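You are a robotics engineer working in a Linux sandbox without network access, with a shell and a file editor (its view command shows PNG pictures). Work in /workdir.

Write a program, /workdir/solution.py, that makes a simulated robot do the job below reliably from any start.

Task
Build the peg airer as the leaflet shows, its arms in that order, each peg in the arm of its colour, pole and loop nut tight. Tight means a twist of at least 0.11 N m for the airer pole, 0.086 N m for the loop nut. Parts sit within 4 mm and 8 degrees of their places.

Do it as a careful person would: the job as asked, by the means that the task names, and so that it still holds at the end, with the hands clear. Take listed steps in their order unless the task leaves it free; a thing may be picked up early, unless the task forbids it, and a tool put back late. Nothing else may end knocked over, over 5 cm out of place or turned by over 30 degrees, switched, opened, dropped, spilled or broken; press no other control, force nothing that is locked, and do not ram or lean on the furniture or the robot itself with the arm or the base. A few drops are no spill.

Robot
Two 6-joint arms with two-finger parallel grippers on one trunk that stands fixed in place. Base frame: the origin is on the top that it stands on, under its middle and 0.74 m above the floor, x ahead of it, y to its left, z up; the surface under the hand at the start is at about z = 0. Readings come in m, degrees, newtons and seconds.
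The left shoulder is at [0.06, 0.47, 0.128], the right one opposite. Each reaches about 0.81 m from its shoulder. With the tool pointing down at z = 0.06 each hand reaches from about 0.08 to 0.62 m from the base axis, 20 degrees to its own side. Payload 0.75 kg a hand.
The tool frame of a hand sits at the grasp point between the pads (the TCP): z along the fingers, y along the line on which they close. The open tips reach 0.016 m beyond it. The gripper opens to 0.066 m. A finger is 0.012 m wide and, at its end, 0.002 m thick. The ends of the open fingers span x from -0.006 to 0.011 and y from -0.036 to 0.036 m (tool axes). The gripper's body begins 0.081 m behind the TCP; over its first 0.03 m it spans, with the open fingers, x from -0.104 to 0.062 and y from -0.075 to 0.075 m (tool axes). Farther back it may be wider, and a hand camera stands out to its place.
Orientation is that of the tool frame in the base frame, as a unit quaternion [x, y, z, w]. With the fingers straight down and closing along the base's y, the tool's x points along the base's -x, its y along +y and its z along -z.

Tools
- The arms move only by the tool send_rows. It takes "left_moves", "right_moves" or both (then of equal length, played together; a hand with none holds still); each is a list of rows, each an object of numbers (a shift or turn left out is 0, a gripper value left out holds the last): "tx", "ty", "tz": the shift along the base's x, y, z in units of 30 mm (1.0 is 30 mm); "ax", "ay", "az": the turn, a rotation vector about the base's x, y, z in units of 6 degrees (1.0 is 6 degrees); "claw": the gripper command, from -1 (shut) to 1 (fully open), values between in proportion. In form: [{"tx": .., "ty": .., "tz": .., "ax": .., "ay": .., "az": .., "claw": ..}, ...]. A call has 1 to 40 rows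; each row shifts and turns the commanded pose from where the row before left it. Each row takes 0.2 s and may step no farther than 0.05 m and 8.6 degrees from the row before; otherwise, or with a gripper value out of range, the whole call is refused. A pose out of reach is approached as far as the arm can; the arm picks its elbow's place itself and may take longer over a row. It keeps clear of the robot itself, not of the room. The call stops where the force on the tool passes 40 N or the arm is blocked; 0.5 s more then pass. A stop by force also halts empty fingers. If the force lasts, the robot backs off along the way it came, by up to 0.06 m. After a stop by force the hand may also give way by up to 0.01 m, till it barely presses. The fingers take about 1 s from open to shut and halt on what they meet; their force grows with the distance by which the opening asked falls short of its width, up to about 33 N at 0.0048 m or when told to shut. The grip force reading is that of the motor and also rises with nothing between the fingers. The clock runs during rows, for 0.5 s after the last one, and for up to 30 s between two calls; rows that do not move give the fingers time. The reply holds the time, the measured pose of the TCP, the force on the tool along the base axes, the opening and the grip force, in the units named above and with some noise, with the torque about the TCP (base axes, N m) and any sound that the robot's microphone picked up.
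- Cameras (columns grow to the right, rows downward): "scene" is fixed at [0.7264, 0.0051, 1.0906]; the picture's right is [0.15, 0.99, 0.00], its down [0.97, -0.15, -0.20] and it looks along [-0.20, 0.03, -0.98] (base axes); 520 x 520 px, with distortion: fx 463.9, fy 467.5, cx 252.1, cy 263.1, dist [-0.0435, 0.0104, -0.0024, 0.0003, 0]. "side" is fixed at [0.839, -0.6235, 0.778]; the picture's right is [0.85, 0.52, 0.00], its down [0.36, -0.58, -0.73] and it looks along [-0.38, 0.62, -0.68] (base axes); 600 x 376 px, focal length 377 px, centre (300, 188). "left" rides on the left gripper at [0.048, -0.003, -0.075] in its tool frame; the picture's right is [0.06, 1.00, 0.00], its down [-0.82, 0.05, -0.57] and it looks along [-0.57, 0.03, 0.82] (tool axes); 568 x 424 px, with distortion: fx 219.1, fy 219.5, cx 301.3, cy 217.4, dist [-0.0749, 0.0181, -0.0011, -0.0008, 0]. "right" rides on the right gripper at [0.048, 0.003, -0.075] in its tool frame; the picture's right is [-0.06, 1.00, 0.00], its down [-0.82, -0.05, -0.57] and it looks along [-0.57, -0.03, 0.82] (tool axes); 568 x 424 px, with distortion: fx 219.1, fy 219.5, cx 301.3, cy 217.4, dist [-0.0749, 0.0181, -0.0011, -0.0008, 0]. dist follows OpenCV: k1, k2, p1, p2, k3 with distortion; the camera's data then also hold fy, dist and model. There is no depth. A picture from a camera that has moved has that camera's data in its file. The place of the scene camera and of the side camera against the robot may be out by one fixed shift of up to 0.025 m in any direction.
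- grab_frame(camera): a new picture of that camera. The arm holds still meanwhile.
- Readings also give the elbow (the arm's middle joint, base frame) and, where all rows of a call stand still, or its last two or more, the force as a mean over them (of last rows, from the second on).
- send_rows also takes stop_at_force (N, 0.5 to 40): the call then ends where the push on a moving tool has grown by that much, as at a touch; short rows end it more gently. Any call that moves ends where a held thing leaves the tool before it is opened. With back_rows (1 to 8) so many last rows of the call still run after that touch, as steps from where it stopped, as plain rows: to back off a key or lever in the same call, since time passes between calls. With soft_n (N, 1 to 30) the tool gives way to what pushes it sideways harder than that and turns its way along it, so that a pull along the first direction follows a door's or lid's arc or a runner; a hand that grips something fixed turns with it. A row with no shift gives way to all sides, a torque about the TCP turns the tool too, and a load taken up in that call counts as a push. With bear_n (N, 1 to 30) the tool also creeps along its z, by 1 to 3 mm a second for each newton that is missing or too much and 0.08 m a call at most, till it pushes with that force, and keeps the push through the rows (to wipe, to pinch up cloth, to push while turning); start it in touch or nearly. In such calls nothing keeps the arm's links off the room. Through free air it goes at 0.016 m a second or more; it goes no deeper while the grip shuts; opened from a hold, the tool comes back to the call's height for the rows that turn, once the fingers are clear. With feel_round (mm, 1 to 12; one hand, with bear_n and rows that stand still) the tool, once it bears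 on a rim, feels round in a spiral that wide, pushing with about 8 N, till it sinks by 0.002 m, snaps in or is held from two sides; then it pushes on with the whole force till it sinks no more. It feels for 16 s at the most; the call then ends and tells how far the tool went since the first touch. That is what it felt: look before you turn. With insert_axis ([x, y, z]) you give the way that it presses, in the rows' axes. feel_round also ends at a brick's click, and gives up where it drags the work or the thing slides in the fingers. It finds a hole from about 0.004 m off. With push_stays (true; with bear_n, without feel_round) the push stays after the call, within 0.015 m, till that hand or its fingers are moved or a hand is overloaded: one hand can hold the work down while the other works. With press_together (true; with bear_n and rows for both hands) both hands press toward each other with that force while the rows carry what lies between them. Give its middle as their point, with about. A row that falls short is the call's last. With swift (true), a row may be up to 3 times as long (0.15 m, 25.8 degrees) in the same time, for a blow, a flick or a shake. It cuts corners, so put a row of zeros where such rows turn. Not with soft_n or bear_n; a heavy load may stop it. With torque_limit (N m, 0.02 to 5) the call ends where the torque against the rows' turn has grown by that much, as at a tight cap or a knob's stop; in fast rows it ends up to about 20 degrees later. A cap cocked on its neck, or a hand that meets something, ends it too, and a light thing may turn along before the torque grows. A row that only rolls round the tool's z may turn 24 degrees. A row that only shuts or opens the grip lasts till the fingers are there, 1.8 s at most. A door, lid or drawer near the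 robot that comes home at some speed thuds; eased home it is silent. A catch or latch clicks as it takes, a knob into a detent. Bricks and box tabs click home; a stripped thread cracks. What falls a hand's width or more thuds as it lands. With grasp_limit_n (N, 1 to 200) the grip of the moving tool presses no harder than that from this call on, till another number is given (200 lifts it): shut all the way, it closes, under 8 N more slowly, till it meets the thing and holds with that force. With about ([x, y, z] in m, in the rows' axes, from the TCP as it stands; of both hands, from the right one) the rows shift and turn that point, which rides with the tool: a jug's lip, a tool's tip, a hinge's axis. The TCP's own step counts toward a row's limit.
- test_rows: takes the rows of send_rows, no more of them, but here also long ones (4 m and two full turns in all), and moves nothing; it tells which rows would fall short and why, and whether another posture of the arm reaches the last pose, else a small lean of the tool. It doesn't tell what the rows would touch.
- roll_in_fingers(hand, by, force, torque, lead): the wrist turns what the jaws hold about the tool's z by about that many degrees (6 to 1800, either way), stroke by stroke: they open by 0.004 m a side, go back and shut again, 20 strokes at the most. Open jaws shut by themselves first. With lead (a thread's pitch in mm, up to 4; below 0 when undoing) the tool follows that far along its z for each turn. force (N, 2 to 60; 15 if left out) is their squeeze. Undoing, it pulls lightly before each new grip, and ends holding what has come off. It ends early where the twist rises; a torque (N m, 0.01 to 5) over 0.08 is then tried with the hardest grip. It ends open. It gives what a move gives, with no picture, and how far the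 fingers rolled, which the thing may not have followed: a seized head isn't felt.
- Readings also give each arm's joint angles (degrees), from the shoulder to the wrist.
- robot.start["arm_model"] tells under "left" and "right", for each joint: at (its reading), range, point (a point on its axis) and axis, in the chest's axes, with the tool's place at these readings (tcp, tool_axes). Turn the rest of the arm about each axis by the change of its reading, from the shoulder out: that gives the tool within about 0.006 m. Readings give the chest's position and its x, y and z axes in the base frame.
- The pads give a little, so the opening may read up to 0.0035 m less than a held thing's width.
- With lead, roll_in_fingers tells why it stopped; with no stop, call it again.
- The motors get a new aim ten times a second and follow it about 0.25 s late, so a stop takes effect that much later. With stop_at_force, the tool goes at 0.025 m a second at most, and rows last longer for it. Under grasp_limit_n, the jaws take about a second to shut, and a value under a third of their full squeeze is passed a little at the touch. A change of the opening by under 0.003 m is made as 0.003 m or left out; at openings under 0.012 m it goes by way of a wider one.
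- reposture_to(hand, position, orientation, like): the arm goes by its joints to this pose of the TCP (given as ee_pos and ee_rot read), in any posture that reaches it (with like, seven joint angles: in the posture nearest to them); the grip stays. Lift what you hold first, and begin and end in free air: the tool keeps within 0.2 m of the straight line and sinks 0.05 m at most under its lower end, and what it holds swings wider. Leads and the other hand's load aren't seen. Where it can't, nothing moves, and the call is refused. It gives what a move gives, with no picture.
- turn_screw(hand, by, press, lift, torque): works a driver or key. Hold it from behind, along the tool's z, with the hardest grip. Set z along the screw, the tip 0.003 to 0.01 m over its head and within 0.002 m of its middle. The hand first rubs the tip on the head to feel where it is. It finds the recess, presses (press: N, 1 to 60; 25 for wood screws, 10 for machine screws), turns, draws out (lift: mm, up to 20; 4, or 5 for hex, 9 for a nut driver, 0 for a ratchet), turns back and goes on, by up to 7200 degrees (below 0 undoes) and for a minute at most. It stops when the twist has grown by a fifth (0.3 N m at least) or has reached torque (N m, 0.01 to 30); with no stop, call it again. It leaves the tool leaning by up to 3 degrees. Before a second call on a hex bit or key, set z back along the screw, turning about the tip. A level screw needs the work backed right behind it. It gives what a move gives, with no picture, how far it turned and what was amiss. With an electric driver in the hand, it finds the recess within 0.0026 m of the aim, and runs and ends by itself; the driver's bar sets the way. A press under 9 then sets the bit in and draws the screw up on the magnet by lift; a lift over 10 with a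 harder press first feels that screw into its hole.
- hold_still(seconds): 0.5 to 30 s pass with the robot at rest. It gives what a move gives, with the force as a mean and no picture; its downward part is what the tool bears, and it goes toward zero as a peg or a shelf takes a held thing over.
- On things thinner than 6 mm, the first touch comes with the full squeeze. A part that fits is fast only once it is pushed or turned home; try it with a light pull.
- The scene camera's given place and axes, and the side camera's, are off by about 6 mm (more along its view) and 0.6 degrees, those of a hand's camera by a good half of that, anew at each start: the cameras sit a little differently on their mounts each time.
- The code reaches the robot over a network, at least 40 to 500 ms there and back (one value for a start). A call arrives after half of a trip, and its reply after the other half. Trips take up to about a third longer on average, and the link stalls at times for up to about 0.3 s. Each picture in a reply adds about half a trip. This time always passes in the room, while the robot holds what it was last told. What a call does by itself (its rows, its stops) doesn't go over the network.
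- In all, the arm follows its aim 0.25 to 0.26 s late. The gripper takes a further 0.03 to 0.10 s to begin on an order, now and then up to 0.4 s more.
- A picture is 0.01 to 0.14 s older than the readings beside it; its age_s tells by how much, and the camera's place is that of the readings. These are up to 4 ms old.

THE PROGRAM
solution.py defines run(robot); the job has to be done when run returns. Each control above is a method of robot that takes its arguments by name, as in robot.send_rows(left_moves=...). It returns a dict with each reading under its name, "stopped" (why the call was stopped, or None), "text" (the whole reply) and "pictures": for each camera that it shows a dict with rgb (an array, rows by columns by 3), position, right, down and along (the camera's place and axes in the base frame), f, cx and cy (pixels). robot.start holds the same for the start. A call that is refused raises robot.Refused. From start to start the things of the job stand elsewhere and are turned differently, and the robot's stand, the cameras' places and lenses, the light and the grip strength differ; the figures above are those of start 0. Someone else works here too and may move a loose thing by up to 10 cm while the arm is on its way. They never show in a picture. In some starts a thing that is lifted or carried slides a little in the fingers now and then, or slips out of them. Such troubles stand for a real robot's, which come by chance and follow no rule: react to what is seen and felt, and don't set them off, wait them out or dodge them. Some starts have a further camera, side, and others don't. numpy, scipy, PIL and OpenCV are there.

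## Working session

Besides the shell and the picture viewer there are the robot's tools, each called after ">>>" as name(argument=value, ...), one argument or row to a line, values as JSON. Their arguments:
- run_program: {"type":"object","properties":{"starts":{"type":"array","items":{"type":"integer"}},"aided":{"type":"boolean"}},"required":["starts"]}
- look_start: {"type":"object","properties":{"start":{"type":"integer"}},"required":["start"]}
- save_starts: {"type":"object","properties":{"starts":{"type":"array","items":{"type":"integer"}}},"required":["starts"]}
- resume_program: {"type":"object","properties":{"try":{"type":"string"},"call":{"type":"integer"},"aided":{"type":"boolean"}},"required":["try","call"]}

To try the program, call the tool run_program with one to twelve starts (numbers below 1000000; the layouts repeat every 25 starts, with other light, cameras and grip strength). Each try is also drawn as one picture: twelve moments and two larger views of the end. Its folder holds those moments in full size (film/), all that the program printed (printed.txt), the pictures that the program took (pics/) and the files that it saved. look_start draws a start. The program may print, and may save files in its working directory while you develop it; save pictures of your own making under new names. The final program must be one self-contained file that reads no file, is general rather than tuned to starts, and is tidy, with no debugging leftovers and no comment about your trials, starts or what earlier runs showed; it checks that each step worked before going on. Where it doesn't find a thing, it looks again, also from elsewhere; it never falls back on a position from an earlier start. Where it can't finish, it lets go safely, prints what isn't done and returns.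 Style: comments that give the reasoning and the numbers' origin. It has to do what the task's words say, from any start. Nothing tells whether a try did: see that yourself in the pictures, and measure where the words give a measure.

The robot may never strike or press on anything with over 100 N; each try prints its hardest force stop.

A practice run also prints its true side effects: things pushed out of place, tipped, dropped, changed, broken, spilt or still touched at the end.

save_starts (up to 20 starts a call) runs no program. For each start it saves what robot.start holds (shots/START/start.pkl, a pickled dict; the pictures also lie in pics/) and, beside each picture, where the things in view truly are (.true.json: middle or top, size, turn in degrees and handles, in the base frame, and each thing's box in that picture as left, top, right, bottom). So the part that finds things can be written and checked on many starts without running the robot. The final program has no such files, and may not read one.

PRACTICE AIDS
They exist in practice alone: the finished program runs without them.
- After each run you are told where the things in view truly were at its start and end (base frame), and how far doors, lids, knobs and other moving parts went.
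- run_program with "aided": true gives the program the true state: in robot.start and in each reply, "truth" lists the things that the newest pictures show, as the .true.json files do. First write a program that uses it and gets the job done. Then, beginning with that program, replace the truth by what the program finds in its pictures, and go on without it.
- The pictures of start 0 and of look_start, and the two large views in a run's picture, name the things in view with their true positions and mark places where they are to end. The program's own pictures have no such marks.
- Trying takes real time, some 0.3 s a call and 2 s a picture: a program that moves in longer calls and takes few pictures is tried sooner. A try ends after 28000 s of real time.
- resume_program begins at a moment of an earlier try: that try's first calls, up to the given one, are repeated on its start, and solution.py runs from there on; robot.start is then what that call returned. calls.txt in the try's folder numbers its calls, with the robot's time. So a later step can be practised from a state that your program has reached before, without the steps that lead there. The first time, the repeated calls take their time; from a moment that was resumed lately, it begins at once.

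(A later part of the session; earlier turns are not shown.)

View /workdir/v/a.png

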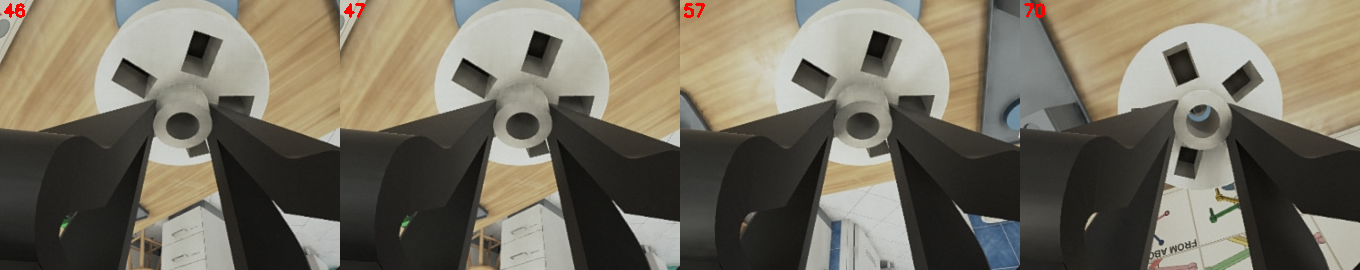

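```bash
cd /workdir && wc -l src/*.py && cat src/g_job.py | sed -n 1,520p
```

```text
   443 src/a_core.py
   108 src/b_view.py
    88 src/c_calib.py
   242 src/d_shapes.py
   136 src/e_find.py
   350 src/f_plan.py
   838 src/g_job.py
  2205 total


# ---------------------------------------------------------------- the job

# Postures of the left arm (the right one mirrors them) that keep the hand high above all things and show its half of
# the table and the leaflet. Every joint takes very different angles, so that its error can be told from the others'.
SURVEY = np.array([[0, -25, 110, 0, 85, 0], [-5, 15, 72, -25, 100, -60], [-12, 18, 58, 0, 100, -130],
                   [-10, 25, 55, 35, 110, 35], [-30, 25, 55, 15, 110, 85], [-45, 15, 68, -15, 75, 40],
                   [-45, 15, 65, 15, 70, 130], [-45, 10, 55, -5, 95, 140], [-28, 12, 70, 10, 70, 150],
                   [-8, 10, 75, 0, 85, 160], [-30, 5, 78, -10, 102, 110], [-20, -35, 125, 25, 72, 70.]])
PARK = SURVEY[0]
TABLE = (0.15, -0.65), (0.8, 0.65)      # corners of the area that the hands reach

# Heights of each part over its final place: where it clears the airer, first meets it, and comes to rest on it.
# They follow from the shapes; pole and nut rest on the start of their threads, and a peg on its push fit.
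Seat = collections.namedtuple('Seat', 'clear rim floor')
SEATS = {kind: Seat(*np.array(heights) * MM) for kind, heights in {
    'pole': (12, 12, 3.5), 'hub': (62, 62, 0), 'arm': (18, 18, 1), 'disc': (24, 24, 1),
    'nut': (12, 12, 6), 'peg': (64.5, 14.5, 11)}.items()}
HOVER = 12 * MM                         # more than a travelling arm ends off its aim
POCKET, RING = 22.5 * MM, 127.5 * MM    # from the pole to a bar's tongue, and from there to its ring


def mirrored(arm, postures):
    """Postures of the left arm, as they are for that arm."""
    return postures * [-arm.sign, 1, 1, -arm.sign, 1, -arm.sign]


def upright(T):
    return frame(T[:3, 3], rz(bearing(T[:3, 0])))


def tight(torques):
    """Whether a run of wrist torques (N m) shows a tight thread.

    The task asks for 0.11 at most. The joints' friction adds about 0.05 to a reading and noise as much again, so it
    takes two readings near 0.26, or six over 0.19 where the fingers slip round first.
    """
    return np.mean(torques[-2:]) > 0.26 or min(torques[-6:]) > 0.19


class Job:
    """The build. The right hand fits the bars, from the tray on its side, and the left hand all else."""

    def __init__(self, robot):
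        self.robot, self.scene = robot, Scene()
        self.left, self.right = self.arms = [Arm(robot, name, robot.start) for name in ('left', 'right')]
        self.left.other, self.right.other = self.right, self.left
        self.trays = [Body('parts tray', 'grey'), Body('arm tray', 'grey')]
        self.scene.rack = self.trays[0]
        self.foot, self.disc = Body('foot', 'slate'), Body('disc', 'slate')
        self.hub, self.pole, self.nut = [Body(kind, 'white') for kind in ('hub', 'pole', 'nut')]
        self.bars, self.pegs = [[Body(kind, colour) for colour in COLOURS] for kind in ('arm', 'peg')]
        self.mates = dict(zip(self.bars + self.pegs, self.pegs + self.bars))
        # Each part's final pose in the foot's frame; those of the bars and pegs come with the leaflet.
        self.places = {body: frame(Z * height * MM) for body, height in
                       ((self.foot, 0), (self.pole, 20), (self.hub, 110), (self.disc, 148), (self.nut, 160))}
        self.leaflet = None
        self.built = [self.foot]
        self.loose = set()                      # set in, but not yet screwed down or pressed home
        self.askew = {}                         # bars out of line, and how far anticlockwise their rings are
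        self.turned = collections.Counter()     # degrees that the pole and the nut have been screwed
        self.tries = collections.Counter()      # how often a peg has been pressed, or a bar straightened
        self.bound_for = frame()                # where a hand last travelled to
        self.mishaps = 0

    # ------------------------------------------------------------ moving and looking

    def move(self, arm, q, alone=True):
        """Brings the arm to that posture, clear of everything; unless they work together, the other arm parks first."""
        other = arm.other
        if q is None:
            raise Trouble(f'the {arm.name} arm does not reach')
        if alone and max(abs(other.q - PARK)[:3]) > 25:
            self.move(other, PARK, False)
        self.bound_for = arm.tool(q)
        with self.scene.imagining(present=[Limb(other, [other.q])]):
            arm.travel(self.scene.route(arm, q))

    def look(self, arm):
        """A view from the arm's camera; empty fingers open first, to hide less."""
        if not arm.load and arm.width < OPEN - 3 * MM:
            arm.jaws(OPEN)
        return View(arm, self.robot.grab_frame(camera=arm.name)['pictures'][arm.name])

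    def survey(self):
        """Calibrates the arms, reads the leaflet and finds every thing."""
        # The first pictures are taken at rest, so they give each camera's place on its tool.
        for arm in self.arms:
            View(arm, self.robot.start['pictures'][arm.name])
        for arm in self.arms[::-1]:
            arm.anchor()
            arm.travel([arm.q, PARK])
        views = []
        # If the leaflet isn't made out, the round is repeated a little to either side.
        for elsewhere in (0, 1, -1):
            for arm in self.arms[::-1]:
                for q in mirrored(arm, SURVEY + elsewhere * np.array([4, 0, 0, 0, 0, 12])):
                    arm.travel([arm.q, q])
                    views.append(self.look(arm))
            self.leaflet, order = read_leaflet(calibrate(self.arms, views), views)
            if order:
                break
        else:
            raise Trouble('the leaflet cannot be read')
        for parts, out, height in ((self.bars, POCKET, 116 * MM), (self.pegs, POCKET + RING, 83.5 * MM)):
            parts.sort(key=lambda part: order.index(part.colour))
            self.places.update({part: frame(R=rz(72 * k)) @ frame([out, 0, height]) for k, part in enumerate(parts)})
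        things = self.scene.things = [self.leaflet]
        left, right = [[view for view in views if view.arm is arm] for arm in self.arms]
        # Each thing is first looked for on the side where it is laid out, the larger ones before the smaller.
        for bodies, pictures, low, high in (([self.foot], views, (0.25, -0.25), (0.7, 0.25)),
                                            ([self.trays[1], *self.bars], right, (0.25, -0.65), (0.78, 0)),
                                            ([self.trays[0], self.hub, self.pole, self.nut, self.disc, *self.pegs],
                                             left, (0.22, 0), (0.78, 0.62))):
            for body in bodies:
                if not find(body, pictures, things, low, high):
                    self.search(body)
                self.hang(body)
                things.append(body)
        # The pole stands on a pin of its tray, on which nothing may be set down later.
        pin = apply(inv(self.trays[0].T), self.pole.T[:3, 3]) / MM
        self.trays[0].solids.append(Block(pin - [5, 5, 4], pin + [5, 5, 12]))

    def search(self, body):
        """Looks for a thing that is not where it was, from the nearer arm's survey postures first."""
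        note('SEARCH', body)
        last = np.array([0.45, 0, 0]) if body.T is None else body.T[:3, 3]
        views = []
        for arm in sorted(self.arms, key=lambda arm: norm(arm.shoulder - last)):
            # The best view of the last known place has it 0.2 m ahead, and above the fingers in the picture.
            postures = mirrored(arm, SURVEY)
            for q in sorted(postures, key=lambda q: norm(apply(inv(arm.camera(q)), last * [1, 1, 0]) - [0, -0.08, 0.2])):
                try:
                    self.move(arm, q)
                except Trouble:
                    continue
                views.append(self.look(arm))
                if len(views) % 4 == 0 and (body in self.built[1:] and self.refit([body], views, (3, 3, 3, 2, 2, 4))
                                            or find(body, views, self.scene.things, *TABLE)):
                    spy('found', body)
                    body.strayed = False
                    self.review(views, body)
                    return views
        raise Trouble(f'the {body} is nowhere to be seen')

    def review(self, views, found):
        """Where one loose thing has moved, others may have, too: these are found anew as far as the views show them."""
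        loads = [arm.load for arm in self.arms]
        for body in self.scene.things:
            if body not in (self.leaflet, found, *loads, *self.built) and sum(self.in_sight([body], [view]) for view in views) > 1:
                if not self.refit([body], views, (3, 3, 0.5, 0.3, 0.3, 2), enough=0.4):
                    body.strayed = not find(body, views, self.scene.things, *TABLE)
                    note('  REVIEW', body, body.strayed); spy('', body)
            if body not in loads:
                self.hang(body)

    def hang(self, body):
        """A peg that is upright over a hole of the rack hangs in it, which gives its height."""
        for hole in self.scene.holes() if body.kind == 'peg' else ():
            if apart(body.T, hole)[0] < 0.014 and body.T[2, 2] > 0.98:
                body.T = frame([*body.T[:2, 3], hole[2, 3]])

    def refit(self, bodies, views, spread, pivot=None, moves=(), enough=0.33):
        """Corrects the pose of bodies that move as one from the views, if these show them; tells whether they do.

        Unless the fit from the present pose is plainly right, each of the moves is tried as a start, too, and has to
        beat it by a margin. Chance alone gives a support of about 0.2.
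        """
        before, fits = [body.T for body in bodies], []
        for move in (np.eye(4), *moves):
            for body, T in zip(bodies, before):
                body.T = move @ T
            support, count = fit(bodies, views, spread, self.scene.things, pivot, (14, 8, 5, 3, 2))
            margin = 0.13 * fits[0][2] if fits else 0
            fits.append(((support - 0.2) * count - margin, support, count, [body.T for body in bodies]))
            if fits[0][1] > 0.8:
                break
        _, support, _, poses = max(fits, key=first)
        note_fit(bodies, support, fits, pivot, poses, before)
        for body, T in zip(bodies, poses if support > enough else before):
            body.T = T
        spy('', bodies[-1])
        return support > enough

    def place(self, body, base):
        """The final place of a part, going by the pose of another part."""
        return upright(base.T @ inv(self.places[base]) @ self.places[body])

    def stand_airer(self, T):
        """Puts all built parts in their places on a foot at T."""
        for body in self.built:
            body.T = shifted(T @ self.places[body], Z * (SEATS[body.kind].floor if body in self.loose else 0))

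    def in_sight(self, bodies, views):
        return sum(len(body.outline(view, self.scene.things)[0]) for body in bodies for view in views) > 25

    def see_airer(self, views):
        """Measures where the airer stands and how it is turned; tells whether the views show it."""
        bars, turns = [bar for bar in self.bars if bar in self.built], np.arange(-180, 180, 2)
        # The hub may have spun by any amount, so the bars' colours vote on its turn before the outline is fitted.
        poses = np.array([self.foot.T @ frame(R=rz(turn)) for turn in turns])
        votes = np.ones(len(turns))
        for bar, view in itertools.product(bars, views):
            uv = view.project([apply(T @ self.places[bar], np.linspace([20, 0, 28], [110, 0, 28], 10) * MM) for T in poses])
            votes += np.sum(likeness(bar.colour, view.colours(uv)) * view.shows(uv), 1)
        best = np.argmax(votes * (1 - abs(turns) / 360))
        if bars: note('  votes', turns[best], votes[best], votes[90])
        self.stand_airer(self.foot.T)
        core = [body for body in self.built if body.kind in ('foot', 'pole', 'hub')]
        seen = self.refit(core + bars, views, (3, 3, 0, 0, 0, 4 * (self.hub in core)), None, [poses[best] @ inv(self.foot.T)])
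        self.stand_airer(self.foot.T)
        return seen

    def see_bar(self, bar, views):
        """Measures where a bar's ring is; its peg goes along."""
        peg, before = self.mates[bar], bar.T
        seen = self.refit([bar], views, (2, 3, 1.5, 0.5, 0.5, 2), bar.T @ frame(RING * X), swings(bar.T, rz, (-6, -3, 3, 6)))
        if peg in self.built:
            peg.T = bar.T @ inv(before) @ peg.T
        return seen

    def see_peg(self, peg, views):
        """Measures how high and how tilted a peg stands in its ring."""
        bar = self.mates[peg]
        if not self.see_bar(bar, views):
            return False
        peg.T = self.place(peg, bar)
        return self.refit([peg], views, (0.4, 0.4, 3, 4, 4, 0), peg.T @ frame(55 * MM * Z), [frame(Z * h * MM) for h in (5, 11)])

    def inspect(self, views):
        """Checks that the airer is as it should be, as far as the views show it: above all its newest part."""
        if not self.see_airer(views) and self.in_sight([self.foot], views):
            self.foot.strayed = True
            raise Trouble('the airer is not where it was')
        for body in [body for body in self.built[:-1] if body.colour in COLOURS] + self.built[-1:]:
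            place = body.T
            turns = (-3, 3) if body.colour in COLOURS else (-60, -30, 30, 60, 90) if body is self.nut else ()
            moves = swings(self.foot.T, rz, turns)
            if self.in_sight([body], views) and not self.refit([body], views, (1.5, 1.5, 3, 2, 2, 4), None, moves, 0.25):
                self.search(body)
            if apart(body.T, place)[0] > (0.025 if body.kind == 'peg' else 0.015):
                self.built.remove(body)
                raise Trouble(f'the {body} is not in its place')
            body.T = place

    def hover(self, arm, T, body, alone=True):
        """Brings the tool to T, over a part of the airer, and measures that part from there."""
        self.move(arm, arm.joints(T), alone)
        before, views = body.T, [self.look(arm)]
        self.see_airer(views)
        seen = (self.see_peg(body, views) if body.kind == 'peg' else
                self.refit([body], views, (2, 2, 0.5, 0.3, 0.3, 8), body.T @ GRIPS[body.kind][0].pose))
        if not seen or apart(body.T, before)[0] > 0.025:
            self.foot.strayed = True
            raise Trouble(f'the {body} is not where it was')

    # ------------------------------------------------------------ taking and placing

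    def take(self, arm, body, way):
        """Closes the fingers on the body. False if it was not where it was thought to be."""
        _, turn, lean, spare, slanted, grip = way
        hold = grasp(grip, grip.turns[turn], grip.leans[lean])
        planned = body.T @ hold
        retreat = grip.rise * (-planned[:3, 2] if slanted else Z)
        self.move(arm, arm.joints(shifted(planned, retreat)))
        views, body.glimpses = body.glimpses + [self.look(arm)], []
        # One view gives no depth, so the body is taken to be at its known height.
        tilt = 0.3 if body.T[2, 2] > 0.99 else 3
        if not self.in_sight([body], views[-1:]):
            arm.line(shifted(planned, 0.03 * unit(retreat)))
            views.append(self.look(arm))
        enough = 0.6 if body.colour == 'white' else 0.5 if body.kind == 'arm' else 0.4
        spread = 4, 4, 0.5 if len(views) == 1 else 2, tilt, tilt, 5
        if not self.refit([body], views, spread, frame((body.T @ grip.pose)[:3, 3]), enough=enough):
            self.scene.shunned.append(planned)
            self.search(body)
            return False
        T = body.T @ hold
        distance, angle = apart(T, planned)
        # The fingers may have only 4 mm to spare, so a larger correction needs a new plan.
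        if distance > 4 * MM or angle > 8:
            body.glimpses = views[-1:]
            return False
        arm.jaws(grip.width + 2 * spare)
        arm.retreat = retreat
        arm.line(shifted(T, unit(retreat) * MM))
        arm.settle(PAD, apply(T, PAD))
        off = apply(inv(arm.tool()) @ T, PAD) - PAD
        arm.pinch(body, grip.width)
        arm.load, arm.grip, arm.chances, arm.source = body, grip, 0, apply(arm.tool(), PAD)
        # Shutting centres the body between the fingers, but not along the pads.
        arm.gripped = arm.held = frame(off * [1, 0, 1]) @ inv(hold)
        return True

    def withdraw(self, arm):
        """Takes the hand back to free air; a rise starts with the shoulder alone, or its lag would drag the hand
        sideways.
        """
        retreat, arm.retreat = arm.retreat, None
        T = shifted(arm.tool(), retreat)
        if retreat[2] > 0.4 * norm(retreat):
            arm.sink(-6 * MM)
        arm.line(arm.raised(T, 0) if arm.joints(T, 0.6) is None else T)

    def let_go(self, arm):
        """Opens just enough to miss the neighbours, and withdraws.

        The nut's loop is 36 mm wide and needs more, and a finger that is underneath the load is drawn out sideways.
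        """
        body, arm.load = arm.load, None
        body.T = arm.tool() @ arm.held
        underneath = abs(arm.tool()[2, 1]) > 0.6
        if underneath:
            arm.retreat, body.T, body.strayed = -0.045 * arm.tool()[:3, 2], settled(body, body.T), True
        arm.jaws(OPEN if underneath else 48 * MM if body is self.nut else arm.grip.width + 8 * MM)
        self.withdraw(arm)

    def see_load(self, arm):
        """Measures how the load sits in the fingers, where it may have slid down or swung about the pads."""
        view, body = self.look(arm), arm.load
        tool = arm.tool(view.q)
        body.T, pads = tool @ arm.gripped, tool @ frame(PAD)
        slides = [frame((tool[:3, 1] * tool[2, 1] - Z) * d * MM) for d in (5, 10, 15)]
        spread = 2, 0.7, 2, 1, 4, 1
        if not self.refit([body], [view], spread, pads, slides + swings(pads, ry, (-12, 12)), 0.3):
            self.refit([body], [view], spread, pads, swings(pads, ry, (-48, -36, -24, -12, 12, 24, 36, 48)))
        arm.held = inv(tool) @ body.T
        distance, angle = apart(arm.gripped @ arm.grip.pose, arm.held @ arm.grip.pose)
        if distance > 4 * MM or angle > 7:
            arm.gripped = arm.held
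        if angle > 18:
            raise Trouble(f'the {body} has swung in the fingers')
        return view

    def carry(self, arm, goal, rise):
        """Brings the load to that height over the goal, in the handiest of the turns that look alike, and returns it."""
        body = arm.load
        goals = [goal @ frame(R=rz(turn)) for turn in range(0, 360, PERIOD[body.kind])]
        tools = [shifted(T, 6 * MM * Z) @ inv(arm.held) for T in goals]
        costs = self.scene.costs(arm, tools, [rise * Z] * len(goals), arm.grip.width + 8 * MM, lenient=True)
        if costs.min() == np.inf:
            raise Trouble(f'the {body} cannot be placed as it is held')
        self.move(arm, arm.joints(shifted(tools[costs.argmin()], rise * Z)))
        return goals[costs.argmin()]

    def put_down(self, arm, pose):
        """Hangs the load in the rack or, by feel, lays it on the table."""
        body, rack = arm.load, self.scene.rack
        if body.kind == 'peg' and pose[2, 2] > 0.9 and pose[2, 3] > 8 * MM:
            offset = self.insert(arm, rack, inv(rack.T) @ pose)
            self.let_go(arm)
            body.T = rack.T @ offset
        else:
            pose = self.carry(arm, pose, 0.03)
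            self.see_load(arm)
            arm.retreat = 0.04 * Z
            arm.line(shifted(pose, 3 * MM * Z) @ inv(arm.held))
            place = apply(pose @ inv(arm.held), PAD)
            arm.seat(PAD, place, rim=1, floor=place[2], press=4 * MM, widest=-1)     # no rim to find, so no circling
            self.let_go(arm)

    def set_back(self, arm):
        """Lowers a load that the fingers caught again higher up onto what broke its fall, and lets it go."""
        here, place = apply(arm.tool(), PAD), arm.source
        if norm((here - place)[:2]) > 0.02:
            place = np.r_[here[:2], place[2]]
        arm.grip, arm.chances, arm.load.strayed = arm.grip._replace(width=arm.width), 0, True
        arm.retreat = arm.grip.rise * Z
        arm.seat(PAD, place, place[2], place[2], 5 * MM, 3.5 * MM)
        self.let_go(arm)

    def unload(self, arm):
        """Sets the load down on the first free place that suits the way it is held."""
        scene, body = self.scene, arm.load
        holes = scene.free_holes(body) if body.kind == 'peg' and arm.chances > -2 else []
        places = [poses for rest in STOPS[body.kind] for poses in scene.free_places(body, [arm], rest)]
        for pose in itertools.chain(holes, *places):
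            if scene.costs(arm, [shifted(pose, 6 * MM * Z) @ inv(arm.held)], [0.08 * Z], arm.width + 0.01)[0] < np.inf:
                return self.put_down(arm, pose)
        raise Trouble(f'there is no safe place for the {body}')

    def shift(self, body):
        """Moves a loose part out of the way, to where it can be taken for its place: a peg, for even the farthest ring."""
        spot, rise = self.scene.canopy.T[:3, 3], SEATS[body.kind].clear + HOVER
        arms, turn = (self.arms[::-1], 270) if body.kind == 'arm' else (self.arms, bearing(spot - self.left.shoulder))
        goal = frame(spot, rz(turn)) @ next(T for part, T in self.places.items() if part.kind == body.kind)
        for _ in range(3):
            if body.strayed:
                self.search(body)
            mounts = self.scene.mounts(arms[0], body, goal, rise)
            plan = self.scene.detour(arms, body, mounts, rise) or self.scene.detour(arms, body, mounts, rise, True)
            if not plan:
                break
            taker, way, stop = plan
            if self.take(taker, body, way):
                self.withdraw(taker)
                return self.put_down(taker, stop)
        raise Trouble(f'the {body} cannot be moved out of the way')

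    def fetch(self, arm, body, goal):
        """Gets the body into that arm's fingers in a way that suits the goal."""
        arms, rise = sorted(self.arms, key=lambda other: other is not arm), SEATS[body.kind].clear + HOVER
        for _ in range(8):
            if body.strayed:
                self.search(body)
            plan = self.scene.plan(arms, body, goal, rise)
            if not plan:
                # It may be hemmed in. Pegs topple at a touch, so they are moved away rather than shaved past.
                gaps = {part: body.distance(apply(part.T, part.points)).min()
                        for part in self.places if part not in (body, *self.built)}
                near = sorted((part for part in gaps if gaps[part] < 0.03), key=lambda part: (part.kind != 'peg', gaps[part]))
                if not near or near[0].kind != 'peg':
                    plan = self.scene.plan(arms, body, goal, rise, lenient=True)
                if not plan and near:
                    self.shift(near[0])
                    continue
            if not plan:
                break
            taker, way, stop = plan
            if self.take(taker, body, way):
                taker.chances = 2 * (stop is None)
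                self.withdraw(taker)
                if stop is None:
                    return
                self.put_down(taker, stop)
        body.strayed = True
        raise Trouble(f'the {body} cannot be picked up')

    def insert(self, arm, base, offset):
        """Sets the load in at its place, given in the frame of the base, and returns that place as it was turned."""
        body = arm.load
        clear, rim, floor = SEATS[body.kind] if base in self.built else SEATS['peg']._replace(floor=5 * MM)
        arm.chances -= 1
        goal = upright(base.T @ offset)
        offset = offset @ inv(goal) @ self.carry(arm, goal, clear + HOVER)
        arm.retreat = HOVER * Z
        # Load and base are measured twice on the way down, each time in one picture, so that the arm's errors cancel.
        views, guess = [], base.T
        for heights in ([clear], [rim]) if clear == rim else ([clear, rim + 4 * MM], [rim]):
            views.append(self.see_load(arm))
            base.T = guess
            seen = (self.see_bar(base, views) if base.kind == 'arm' else
                    self.refit([base], views, (1.5, 1.5, 0.2, 0.1, 0.1, 3), frame(goal[:3, 3])))
            if not seen and base in self.built and self.in_sight([base], views) and not self.see_airer(views):
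                self.foot.strayed = True
                raise Trouble('the airer is not where it was')
            goal = upright(base.T @ offset)
            for height in heights:
                over = shifted(goal, (height + 5 * MM) * Z)
                distance, angle = apart(arm.tool() @ arm.held, over)
                if distance > 4 * MM or angle > 1.5:
                    arm.line(over @ inv(arm.held))
                arm.retreat = (clear + HOVER - height) * Z
        # The point that is steered is the one that meets the rim: a peg's shank, or the bottom of any other part.
        lead = Z * (clear - rim)
        arm.settle(apply(arm.held, lead), apply(over, lead), height=2.5 * MM)
        arm.retreat = (clear + HOVER) * Z
        place = apply(goal, lead)
        met = arm.seat(apply(arm.held, lead), place, place[2] + rim, place[2] + floor,
                       (4.5 if body.kind == 'arm' else 7) * MM, (4 if base.kind == 'arm' else 6) * MM)
        view = self.see_load(arm)
        if base.kind == 'arm':
            self.see_bar(base, [view])
        off = apply(body.T, lead) - apply(base.T @ offset, lead)
        note('  height', off / MM, met)
        # A part that sits on the rim is still high; a peg may lean in its ring, since pressing will right it.
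        leeway = 7 * MM if base.kind == 'arm' else max(3 * MM, 0.3 * (rim - floor))
        if not met or norm(off[:2]) > 9 * MM or off[2] > floor + leeway:
            arm.retreat = (clear + HOVER - off[2]) * Z
            raise Trouble(f'the {body} did not go in')
        arm.retreat = max(clear + HOVER, arm.grip.rise) * Z
        return offset

    def persist(self, step, *arguments):
        """Runs a step; after a mishap it backs the hands off and runs it again."""
        self.scene.shunned = []
        for tries_left in range(5, -1, -1):
            try:
                for arm in self.arms:
                    self.back_off(arm)
                for arm in self.arms:
                    if arm.load and arm.chances <= 0:
                        self.unload(arm)
                if self.foot.strayed:
                    self.inspect(self.search(self.foot))
                return step(*arguments)
            except Trouble as trouble:
                note('TROUBLE', trouble)
                self.mishaps += 1
                self.scene.shunned.append(self.bound_for)
                if not tries_left or self.mishaps > 25:
                    raise

    def back_off(self, arm):
        """Frees a hand from wherever a step left it."""
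        if arm.load is self.foot:
            arm.load = None
        if arm.has_slipped():
            self.set_back(arm)
        if arm.retreat is not None:
            if not arm.load:
                arm.jaws(arm.width + 0.012)
            self.withdraw(arm)

    def mount(self, arm, body, base):
        """Fetches a part, sets it in on its base, and checks that it stays there."""
        if body in self.built:
            return
        note('mount', body)
        if arm.load is not body:
            self.fetch(arm, body, self.place(body, base))
        self.places[body] = self.places[base] @ self.insert(arm, base, inv(self.places[base]) @ self.places[body])
        self.built.append(body)
        if body.kind in ('pole', 'nut', 'peg'):
            self.loose.add(body)
        self.let_go(arm)
        self.inspect([self.look(arm)])

    # ------------------------------------------------------------ the steps
```

```bash
cd /workdir && sed -n 520,840p src/g_job.py
```

```text
    # ------------------------------------------------------------ the steps

    def drag_foot(self):
        """Slides the foot, which is laid out too far away to build on, to the work spot."""
        foot, grip, spot = self.foot, GRIPS['foot'][0], self.scene.canopy.T[:3, 3]
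        stud = grip.pose[:3, 3]
        for attempt in range(6):
            # With the foot's x along the way, the grip's turns put a finger behind the stud, to push it.
            foot.T = frame(foot.T[:3, 3] * [1, 1, 0], rz(bearing(spot - foot.T[:3, 3])))
            gap = spot - foot.T[:3, 3]
            note('drag', gap / MM)
            # It may stop a little short, but hardly any nearer to the leaflet.
            if norm(gap + 2 * MM * X) < (5 + attempt) * MM:
                return
            goal = shifted(foot.T, gap)
            options = [(*cheapest(self.scene.picks(arm, foot, grip), self.scene.puts(arm, foot, grip, goal, grip.rise)), arm)
                       for arm in self.arms if not arm.load]
            cost, way, arm = min(options, key=first)
            if cost == np.inf:
                break
            note('  plan', arm.name, cost, grip.leans[way.lean], grip.turns[way.turn])
            if not self.take(arm, foot, way):
                continue
            for _ in range(6):
                gap = (spot - apply(arm.tool() @ arm.held, stud)) * [1, 1, 0]
                # The 8 mm stud reads about 7 mm; less means that it is working its way out of the pads.
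                if norm(gap) > 1.5 * MM and arm.width > 6.3 * MM:
                    n = int(norm(gap) / (7 * MM)) + 1
                    path = [arm.joints(shifted(arm.tool(), gap * k / n)) for k in range(1, n + 1)]
                    arm.steer([arm.aim + q - arm.q for q in path[:9] if q is not None], 1)
            self.let_go(arm)
            foot.T = frame(apply(foot.T, stud) * [1, 1, 0])
            if not self.refit([foot], [self.look(arm)], (4, 4, 0, 0, 0, 0), enough=0.5):
                self.search(foot)
        raise Trouble('the foot cannot be brought within reach of both hands')

    def clear_spot(self):
        """Moves the pegs that the airer would stand over or shut in, while they can still be reached."""
        scene = self.scene
        spot = scene.canopy.T[:3, 3]
        for peg in sorted(self.pegs, key=lambda peg: -peg.T[2, 2] - norm(peg.T[:3, 3] - spot)):
            out = norm((apply(peg.T, peg.points) - spot)[:, :2]).min()
            with scene.imagining(present=[scene.canopy]):
                shut_in = out < 0.15 or out < 0.22 and all(way.cost > 8 for way in scene.picks(self.left, peg, GRIPS['peg'][0]))
            if out < 0.22: note('near', peg, out / MM, shut_in)
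            if shut_in:
                self.shift(peg)

    def screw(self, body, stroke, whole):
        """Screws the pole or the nut down in strokes of the wrist, till it is tight.

        Its thread takes about whole degrees in all. Tightness much earlier than that would be a jam.
        """
        arm, grip = self.left, GRIPS[body.kind][0]
        starts = [grasp(grip, turn, 0) for turn in grip.turns if arm.joints(body.T @ grasp(grip, turn, 0)) is not None]
        if not starts:
            raise Trouble(f'the {body} is out of reach')
        hold = min(starts, key=lambda hold: abs(arm.joints(body.T @ hold)[5] + stroke / 2 - 20))
        self.hover(arm, arm.raised(body.T @ hold, grip.rise - SEATS[body.kind].floor), body)
        T = upright(body.T) @ hold
        arm.jaws(grip.width + 0.022)
        arm.retreat = grip.rise * Z
        axis = np.r_[body.T[:2, 3], (self.places[body] @ grip.pose)[2, 3] + 2.5 * MM]
        arm.line(shifted(T, axis - apply(T, PAD * Z)))
        torques = [0]
        for _ in range(20):
            arm.settle(PAD * Z, axis, 1.3 * MM, 2.5 * MM)
            arm.pinch(body, grip.width)
            turns, centres = [], []
            while arm.aim[5] < stroke / 2 - 5 and not tight(torques):
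                # The last stretch goes in small steps, so as not to overtighten. Each stroke first bears down a little.
                free = torques[-1] < 0.14 and self.turned[body] < whole - 150
                step = min(48 if free else 15, stroke / 2 - arm.aim[5])
                arm.roll(step, 0 if turns else arm.lowering(4 * MM))
                self.turned[body] += step
                turns.append(arm.q[5])
                torques.append(arm.reply[arm.name + '_moment'][2])
                centres.append(apply(arm.tool(), PAD * Z) - axis)
            note('  stroke', arm.width / MM, np.mean(centres, 0) / MM, torques[-len(centres):], self.turned[body])
            arm.jaws(grip.width + 0.022)
            self.places[body] = frame(self.places[body][:3, 3], rz(bearing((inv(self.foot.T) @ arm.tool())[:3, 0])))
            self.stand_airer(self.foot.T)
            if tight(torques):
                break
            if len(turns) > 3:
                # A wrist that is off the thread's axis is pulled round in a circle; the next stroke moves toward its
                # middle.
                swing = np.exp(-1j * DEG * np.array(turns))
                middle = np.linalg.lstsq(np.c_[swing ** 0, swing], np.array(centres) @ [1, 1j, 0], rcond=None)[0][0]
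                axis[:2] += np.clip([0.6 * middle.real, 0.6 * middle.imag], -2 * MM, 2 * MM)
            arm.roll(-stroke, arm.lowering(-4 * MM, 0))
        if not tight(torques) or self.turned[body] < 0.45 * whole:
            raise Trouble(f'the {body} does not screw down')
        print(f'The {body} is screwed down with {np.mean(torques[-2:]):.2f} N m.')
        self.loose.discard(body)
        self.withdraw(arm)
        self.inspect([self.look(arm)])

    def turn_hub(self, bar, by):
        """Pushes the bar round with the shut fingers, 0.1 m from the pole; clockwise, which cannot loosen the pole."""
        arm, scene = self.right, self.scene
        start = bearing(bar.T[:3, 0])
        # The fingers come down 16 degrees behind the bar, and touch it at 6.
        spots = [self.foot.T[:3, 3] + rz(start + a) @ [0.1, 0, 0.135] for a in np.linspace(16, 6 - by, 22)]
        sweeps = np.array([[frame(P, pointing(heading, lean)) @ frame(-PAD) for P in spots]
                           for heading in range(0, 360, 20) for lean in range(-40, 41, 10)])
        costs = scene.costs(arm, sweeps[:, 0], [0.05 * Z] * len(sweeps), 0)
        with scene.imagining(set(self.bars) & set(self.built)):
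            costs += sum(scene.costs(arm, sweeps[:, k], [0.05 * Z] * len(sweeps), 0) for k in (7, 14, 21))
        note('turn hub', by, costs.min(), costs.argmin())
        if costs.min() == np.inf:
            raise Trouble('the hub cannot be turned')
        tools = list(sweeps[costs.argmin()])
        self.move(arm, arm.joints(shifted(tools[0], 0.05 * Z)))
        arm.jaws(0)
        arm.retreat = 0.05 * Z
        arm.line(tools[0])
        # Should the sweep break off, the airer has to be looked for again.
        self.foot.strayed = True
        arm.follow([arm.joints(T) for T in tools + tools[-2:-4:-1]])
        self.foot.strayed = False
        self.stand_airer(self.foot.T @ frame(R=rz(-by)))
        self.withdraw(arm)
        self.inspect([self.look(arm)])

    def fit_pole(self):
        if self.pole not in self.built and apart(self.foot.T, self.scene.canopy.T)[0] > 0.015:
            self.drag_foot()
        self.mount(self.left, self.pole, self.foot)
        self.screw(self.pole, 300, 1100)

    def handy_pocket(self):
        """The direction of the pocket that the right hand fills best."""
        directions = range(240, 300, 5)
        pockets = [frame(self.foot.T[:3, 3], rz(d)) @ self.places[self.bars[0]] for d in directions]
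        costs = [min(then.min() for _, then in self.scene.mounts(self.right, self.bars[0], T, 0.03)) for T in pockets]
        note('direction', np.array(costs))
        return directions[2 + np.argmin(np.convolve(np.minimum(costs, 20), np.ones(5), 'valid'))]

    def fit_bar(self, direction):
        """Fits the next bar in the leaflet's order, after turning the hub till its pocket lies in the handy direction."""
        def ahead(bar):
            """How far clockwise the bar's pocket has to go, from -25 to 335 degrees."""
            return wrap(bearing(self.place(bar, self.foot)[:3, 0]) - direction - 155) + 155

        bar = self.right.load or next(bar for bar in self.bars if bar not in self.built)
        for _ in range(7):
            handles = [bar for bar in self.bars if bar in self.built]
            if ahead(bar) < 12 or not handles or self.right.load:
                return self.mount(self.right, bar, self.hub)
            handle = min(handles, key=ahead)
            self.turn_hub(handle, min(ahead(bar), 72 + ahead(handle), 85))
        raise Trouble('the hub does not turn')

    def fit_nut(self):
        self.mount(self.left, self.nut, self.disc)
        # Strokes of half a turn bring the fingers back to either side of the loop.
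        self.screw(self.nut, 180, 2200)

    def reach_head(self, arm, peg, T, retreat, alone=True):
        """Puts the open fingers round the head of a peg in its ring, and returns where that head is when it is home."""
        self.hover(arm, shifted(T, retreat), peg, alone)
        head = apply(peg.T, HEAD)
        arm.jaws(HEAD_WIDTH + 0.014)
        arm.retreat = retreat
        arm.line(shifted(T, head + MM * Z - apply(T, PAD)))
        arm.settle(PAD, head, height=1.5 * MM)
        return apply(self.place(peg, self.mates[peg]), HEAD)

    def press_pair(self, peg):
        """Presses the peg home while the other hand does the same to one across the airer.

        A peg takes 5 to 25 N, and 10 N on one ring alone would tip the airer over. Both are held by the head, which
        keeps them from jamming askew.
        """
        arms, k = [self.right, self.left], self.pegs.index(peg)
        options = []
        for partner in self.pegs[k - 2], self.pegs[k - 3]:
            for pair in (peg, partner), (partner, peg):
                cost, holds = self.scene.presses(arms, pair, [self.place(peg, self.foot) for peg in pair])
                options.append((cost + 2 * (partner not in self.loose), pair, holds))
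        cost, pair, holds = min(options, key=first)
        note('press', *pair, np.array([o[0] for o in options]), [round(np.arccos(-T[2, 2]) / DEG) for T, _ in holds or ()])
        if cost == np.inf:
            raise Trouble(f'the {peg} cannot be pressed home')
        homes = {}
        for arm, peg, hold in reversed(list(zip(arms, pair, holds))):
            homes[arm] = self.reach_head(arm, peg, *hold, alone=arm is self.left)[2]
        for arm, peg in zip(arms, pair):
            arm.pinch(peg, HEAD_WIDTH)
        # The bars bend under the push, so a head that is home reads 2 mm low; that hand then eases off by 5 N.
        bear, proud = [arm.pressing(PAD) for arm in arms], np.full(2, np.inf)
        for force in range(4, 25, 4):
            before, proud = proud, np.array([bear[k](force - 5 * (proud[k] < -2 * MM)) - homes[arms[k]] for k in (0, 1)])
            note('  proud', proud / MM, [arm.width for arm in arms])
            if max(before + proud) < -2.5 * MM:
                break
        self.tries.update(pair)
        self.askew = {}
        for arm in arms:
            arm.steer(arm.aims([arm.q]))
        for arm in arms:
            arm.jaws(HEAD_WIDTH + 0.014)
        for arm in arms:
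            self.withdraw(arm)
        for arm, peg in zip(arms, pair):
            self.check_peg(peg, [self.look(arm)])
        peek(self, pair)

    def check_peg(self, peg, views):
        """Notes whether the peg is home, if the views show it; the limits keep inside the task's 4 mm and 8 degrees."""
        self.see_airer(views)
        if self.see_peg(peg, views):
            proud = apply(peg.T - self.place(peg, self.mates[peg]), HEAD)[2]
            note('  home?', peg, proud / MM, np.arccos(peg.T[2, 2]) / DEG)
            (self.loose.add if proud > 2.2 * MM or peg.T[2, 2] < np.cos(7 * DEG) else self.loose.discard)(peg)
        self.stand_airer(self.foot.T)

    def fit_peg(self):
        """Sets the next peg into the ring of its colour or, once all are in, presses one home."""
        missing = [peg for peg in self.pegs if peg not in self.built]
        if missing:
            peg = self.left.load or missing[0]
            self.mount(self.left, peg, self.mates[peg])
        else:
            self.press_pair(min((peg for peg in self.pegs if peg in self.loose), key=self.tries.__getitem__))

    def pegs_to_do(self):
        return any(peg not in self.built or peg in self.loose and self.tries[peg] < 3 for peg in self.pegs)

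    def check_all(self):
        """Looks the whole airer over from above the nut, in three directions, and notes what is left to put right."""
        arm, views = self.left, []
        above = arm.joints(arm.raised(frame(self.nut.T[:3, 3], pointing(bearing(self.nut.T[:3, 3] - arm.shoulder))), 0.08))
        for roll in (-120, 0, 120):
            self.move(arm, None if above is None else above + JOINT[5] * roll)
            views.append(self.look(arm))
        self.inspect(views)
        for peg in self.pegs:
            self.check_peg(peg, views)
        # A bar can swing 4 degrees in its pocket, which is 9 mm at its ring and over 4 mm at its middle. The pockets
        # are hidden now, so the tongues' mean shift tells the hub's turn; the nut has dragged them 0.2 mm clockwise.
        poses = []
        for bar in self.bars:
            place = bar.T
            if self.refit([bar], views, (1, 2, 1, 0.5, 0.5, 4), place, swings(place, rz, (-3, 3))):
                poses.append(inv(place) @ bar.T)
            bar.T = place
        if len(poses) == len(self.bars):
            hub_turn = (np.mean([T[1, 3] for T in poses]) + 0.2 * MM) / POCKET
            skews = {bar: (T[1, 0] - hub_turn) * RING for bar, T in zip(self.bars, poses)}
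            note('skew', np.array(list(skews.values())) / MM)
            self.askew = {bar: skew for bar, skew in skews.items() if abs(skew) > 2.7 * MM and self.tries[bar] < 2}

    def straighten(self):
        """Swings each skewed bar back into line with its pocket, by the head of its peg."""
        while self.askew:
            bar, skew = self.askew.popitem()
            peg = self.mates[bar]
            self.tries[bar] += 1
            options = [(*self.scene.presses([arm], [peg], [self.place(peg, self.foot)]), arm) for arm in self.arms]
            _, holds, arm = min(options, key=first)
            note('straighten', bar, skew / MM, arm.name)
            if holds:
                home = self.reach_head(arm, peg, *holds[0])
                point = apply(inv(arm.tool()), home) * [1, 0, 1]
                arm.pinch(peg, HEAD_WIDTH)
                arm.settle(point, home - skew * bar.T[:3, 1], 0.7 * MM, 4 * MM)
                arm.jaws(HEAD_WIDTH + 0.014)
                self.withdraw(arm)
                self.stand_airer(self.foot.T)

    def build(self):
        """The steps, in the leaflet's order."""
        scene = self.scene
        self.survey()
        spy('survey', self)
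        standing = [apply(thing.T, thing.points) for thing in scene.things] + [[arm.shoulder for arm in self.arms]]
        scene.table = Delaunay(np.concatenate(standing)[:, :2])
        scene.canopy = Body('canopy', None, frame(scene.work_spot(self.arms, self.leaflet, self.trays)))
        note('spot', scene.canopy.T[:3, 3] / MM)
        self.persist(self.clear_spot)
        self.persist(self.drag_foot)
        self.persist(self.fit_pole)
        direction = self.handy_pocket()
        self.stand_airer(frame(self.foot.T[:3, 3], rz(direction)))
        self.persist(self.mount, self.left, self.hub, self.pole)
        while set(self.bars) - set(self.built):
            self.persist(self.fit_bar, direction)
        self.persist(self.mount, self.left, self.disc, self.hub)
        self.persist(self.fit_nut)
        while self.pegs_to_do() or self.askew:
            while self.pegs_to_do():
                self.persist(self.fit_peg)
            self.persist(self.straighten)
            self.persist(self.check_all)

    def finish(self):
        """Empties the hands, brings them clear and says what is not done."""
        for arm in self.arms:
            try:
                self.back_off(arm)
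                if arm.load:
                    self.unload(arm)
                self.move(arm, PARK, False)
            except Trouble as trouble:
                print(f'The {arm.name} hand is not clear: {trouble}.')
        for part in self.pole, self.hub, *self.bars, self.disc, self.nut, *self.pegs:
            if part not in self.built or part in self.loose:
                print(f'Not done: the {part} is not {"fast" if part in self.built else "fitted"}.')


def run(robot):
    job = Job(robot)
    try:
        job.build()
    except Trouble as trouble:
        print(f'Stopped, because {trouble}.')
    job.finish()
```

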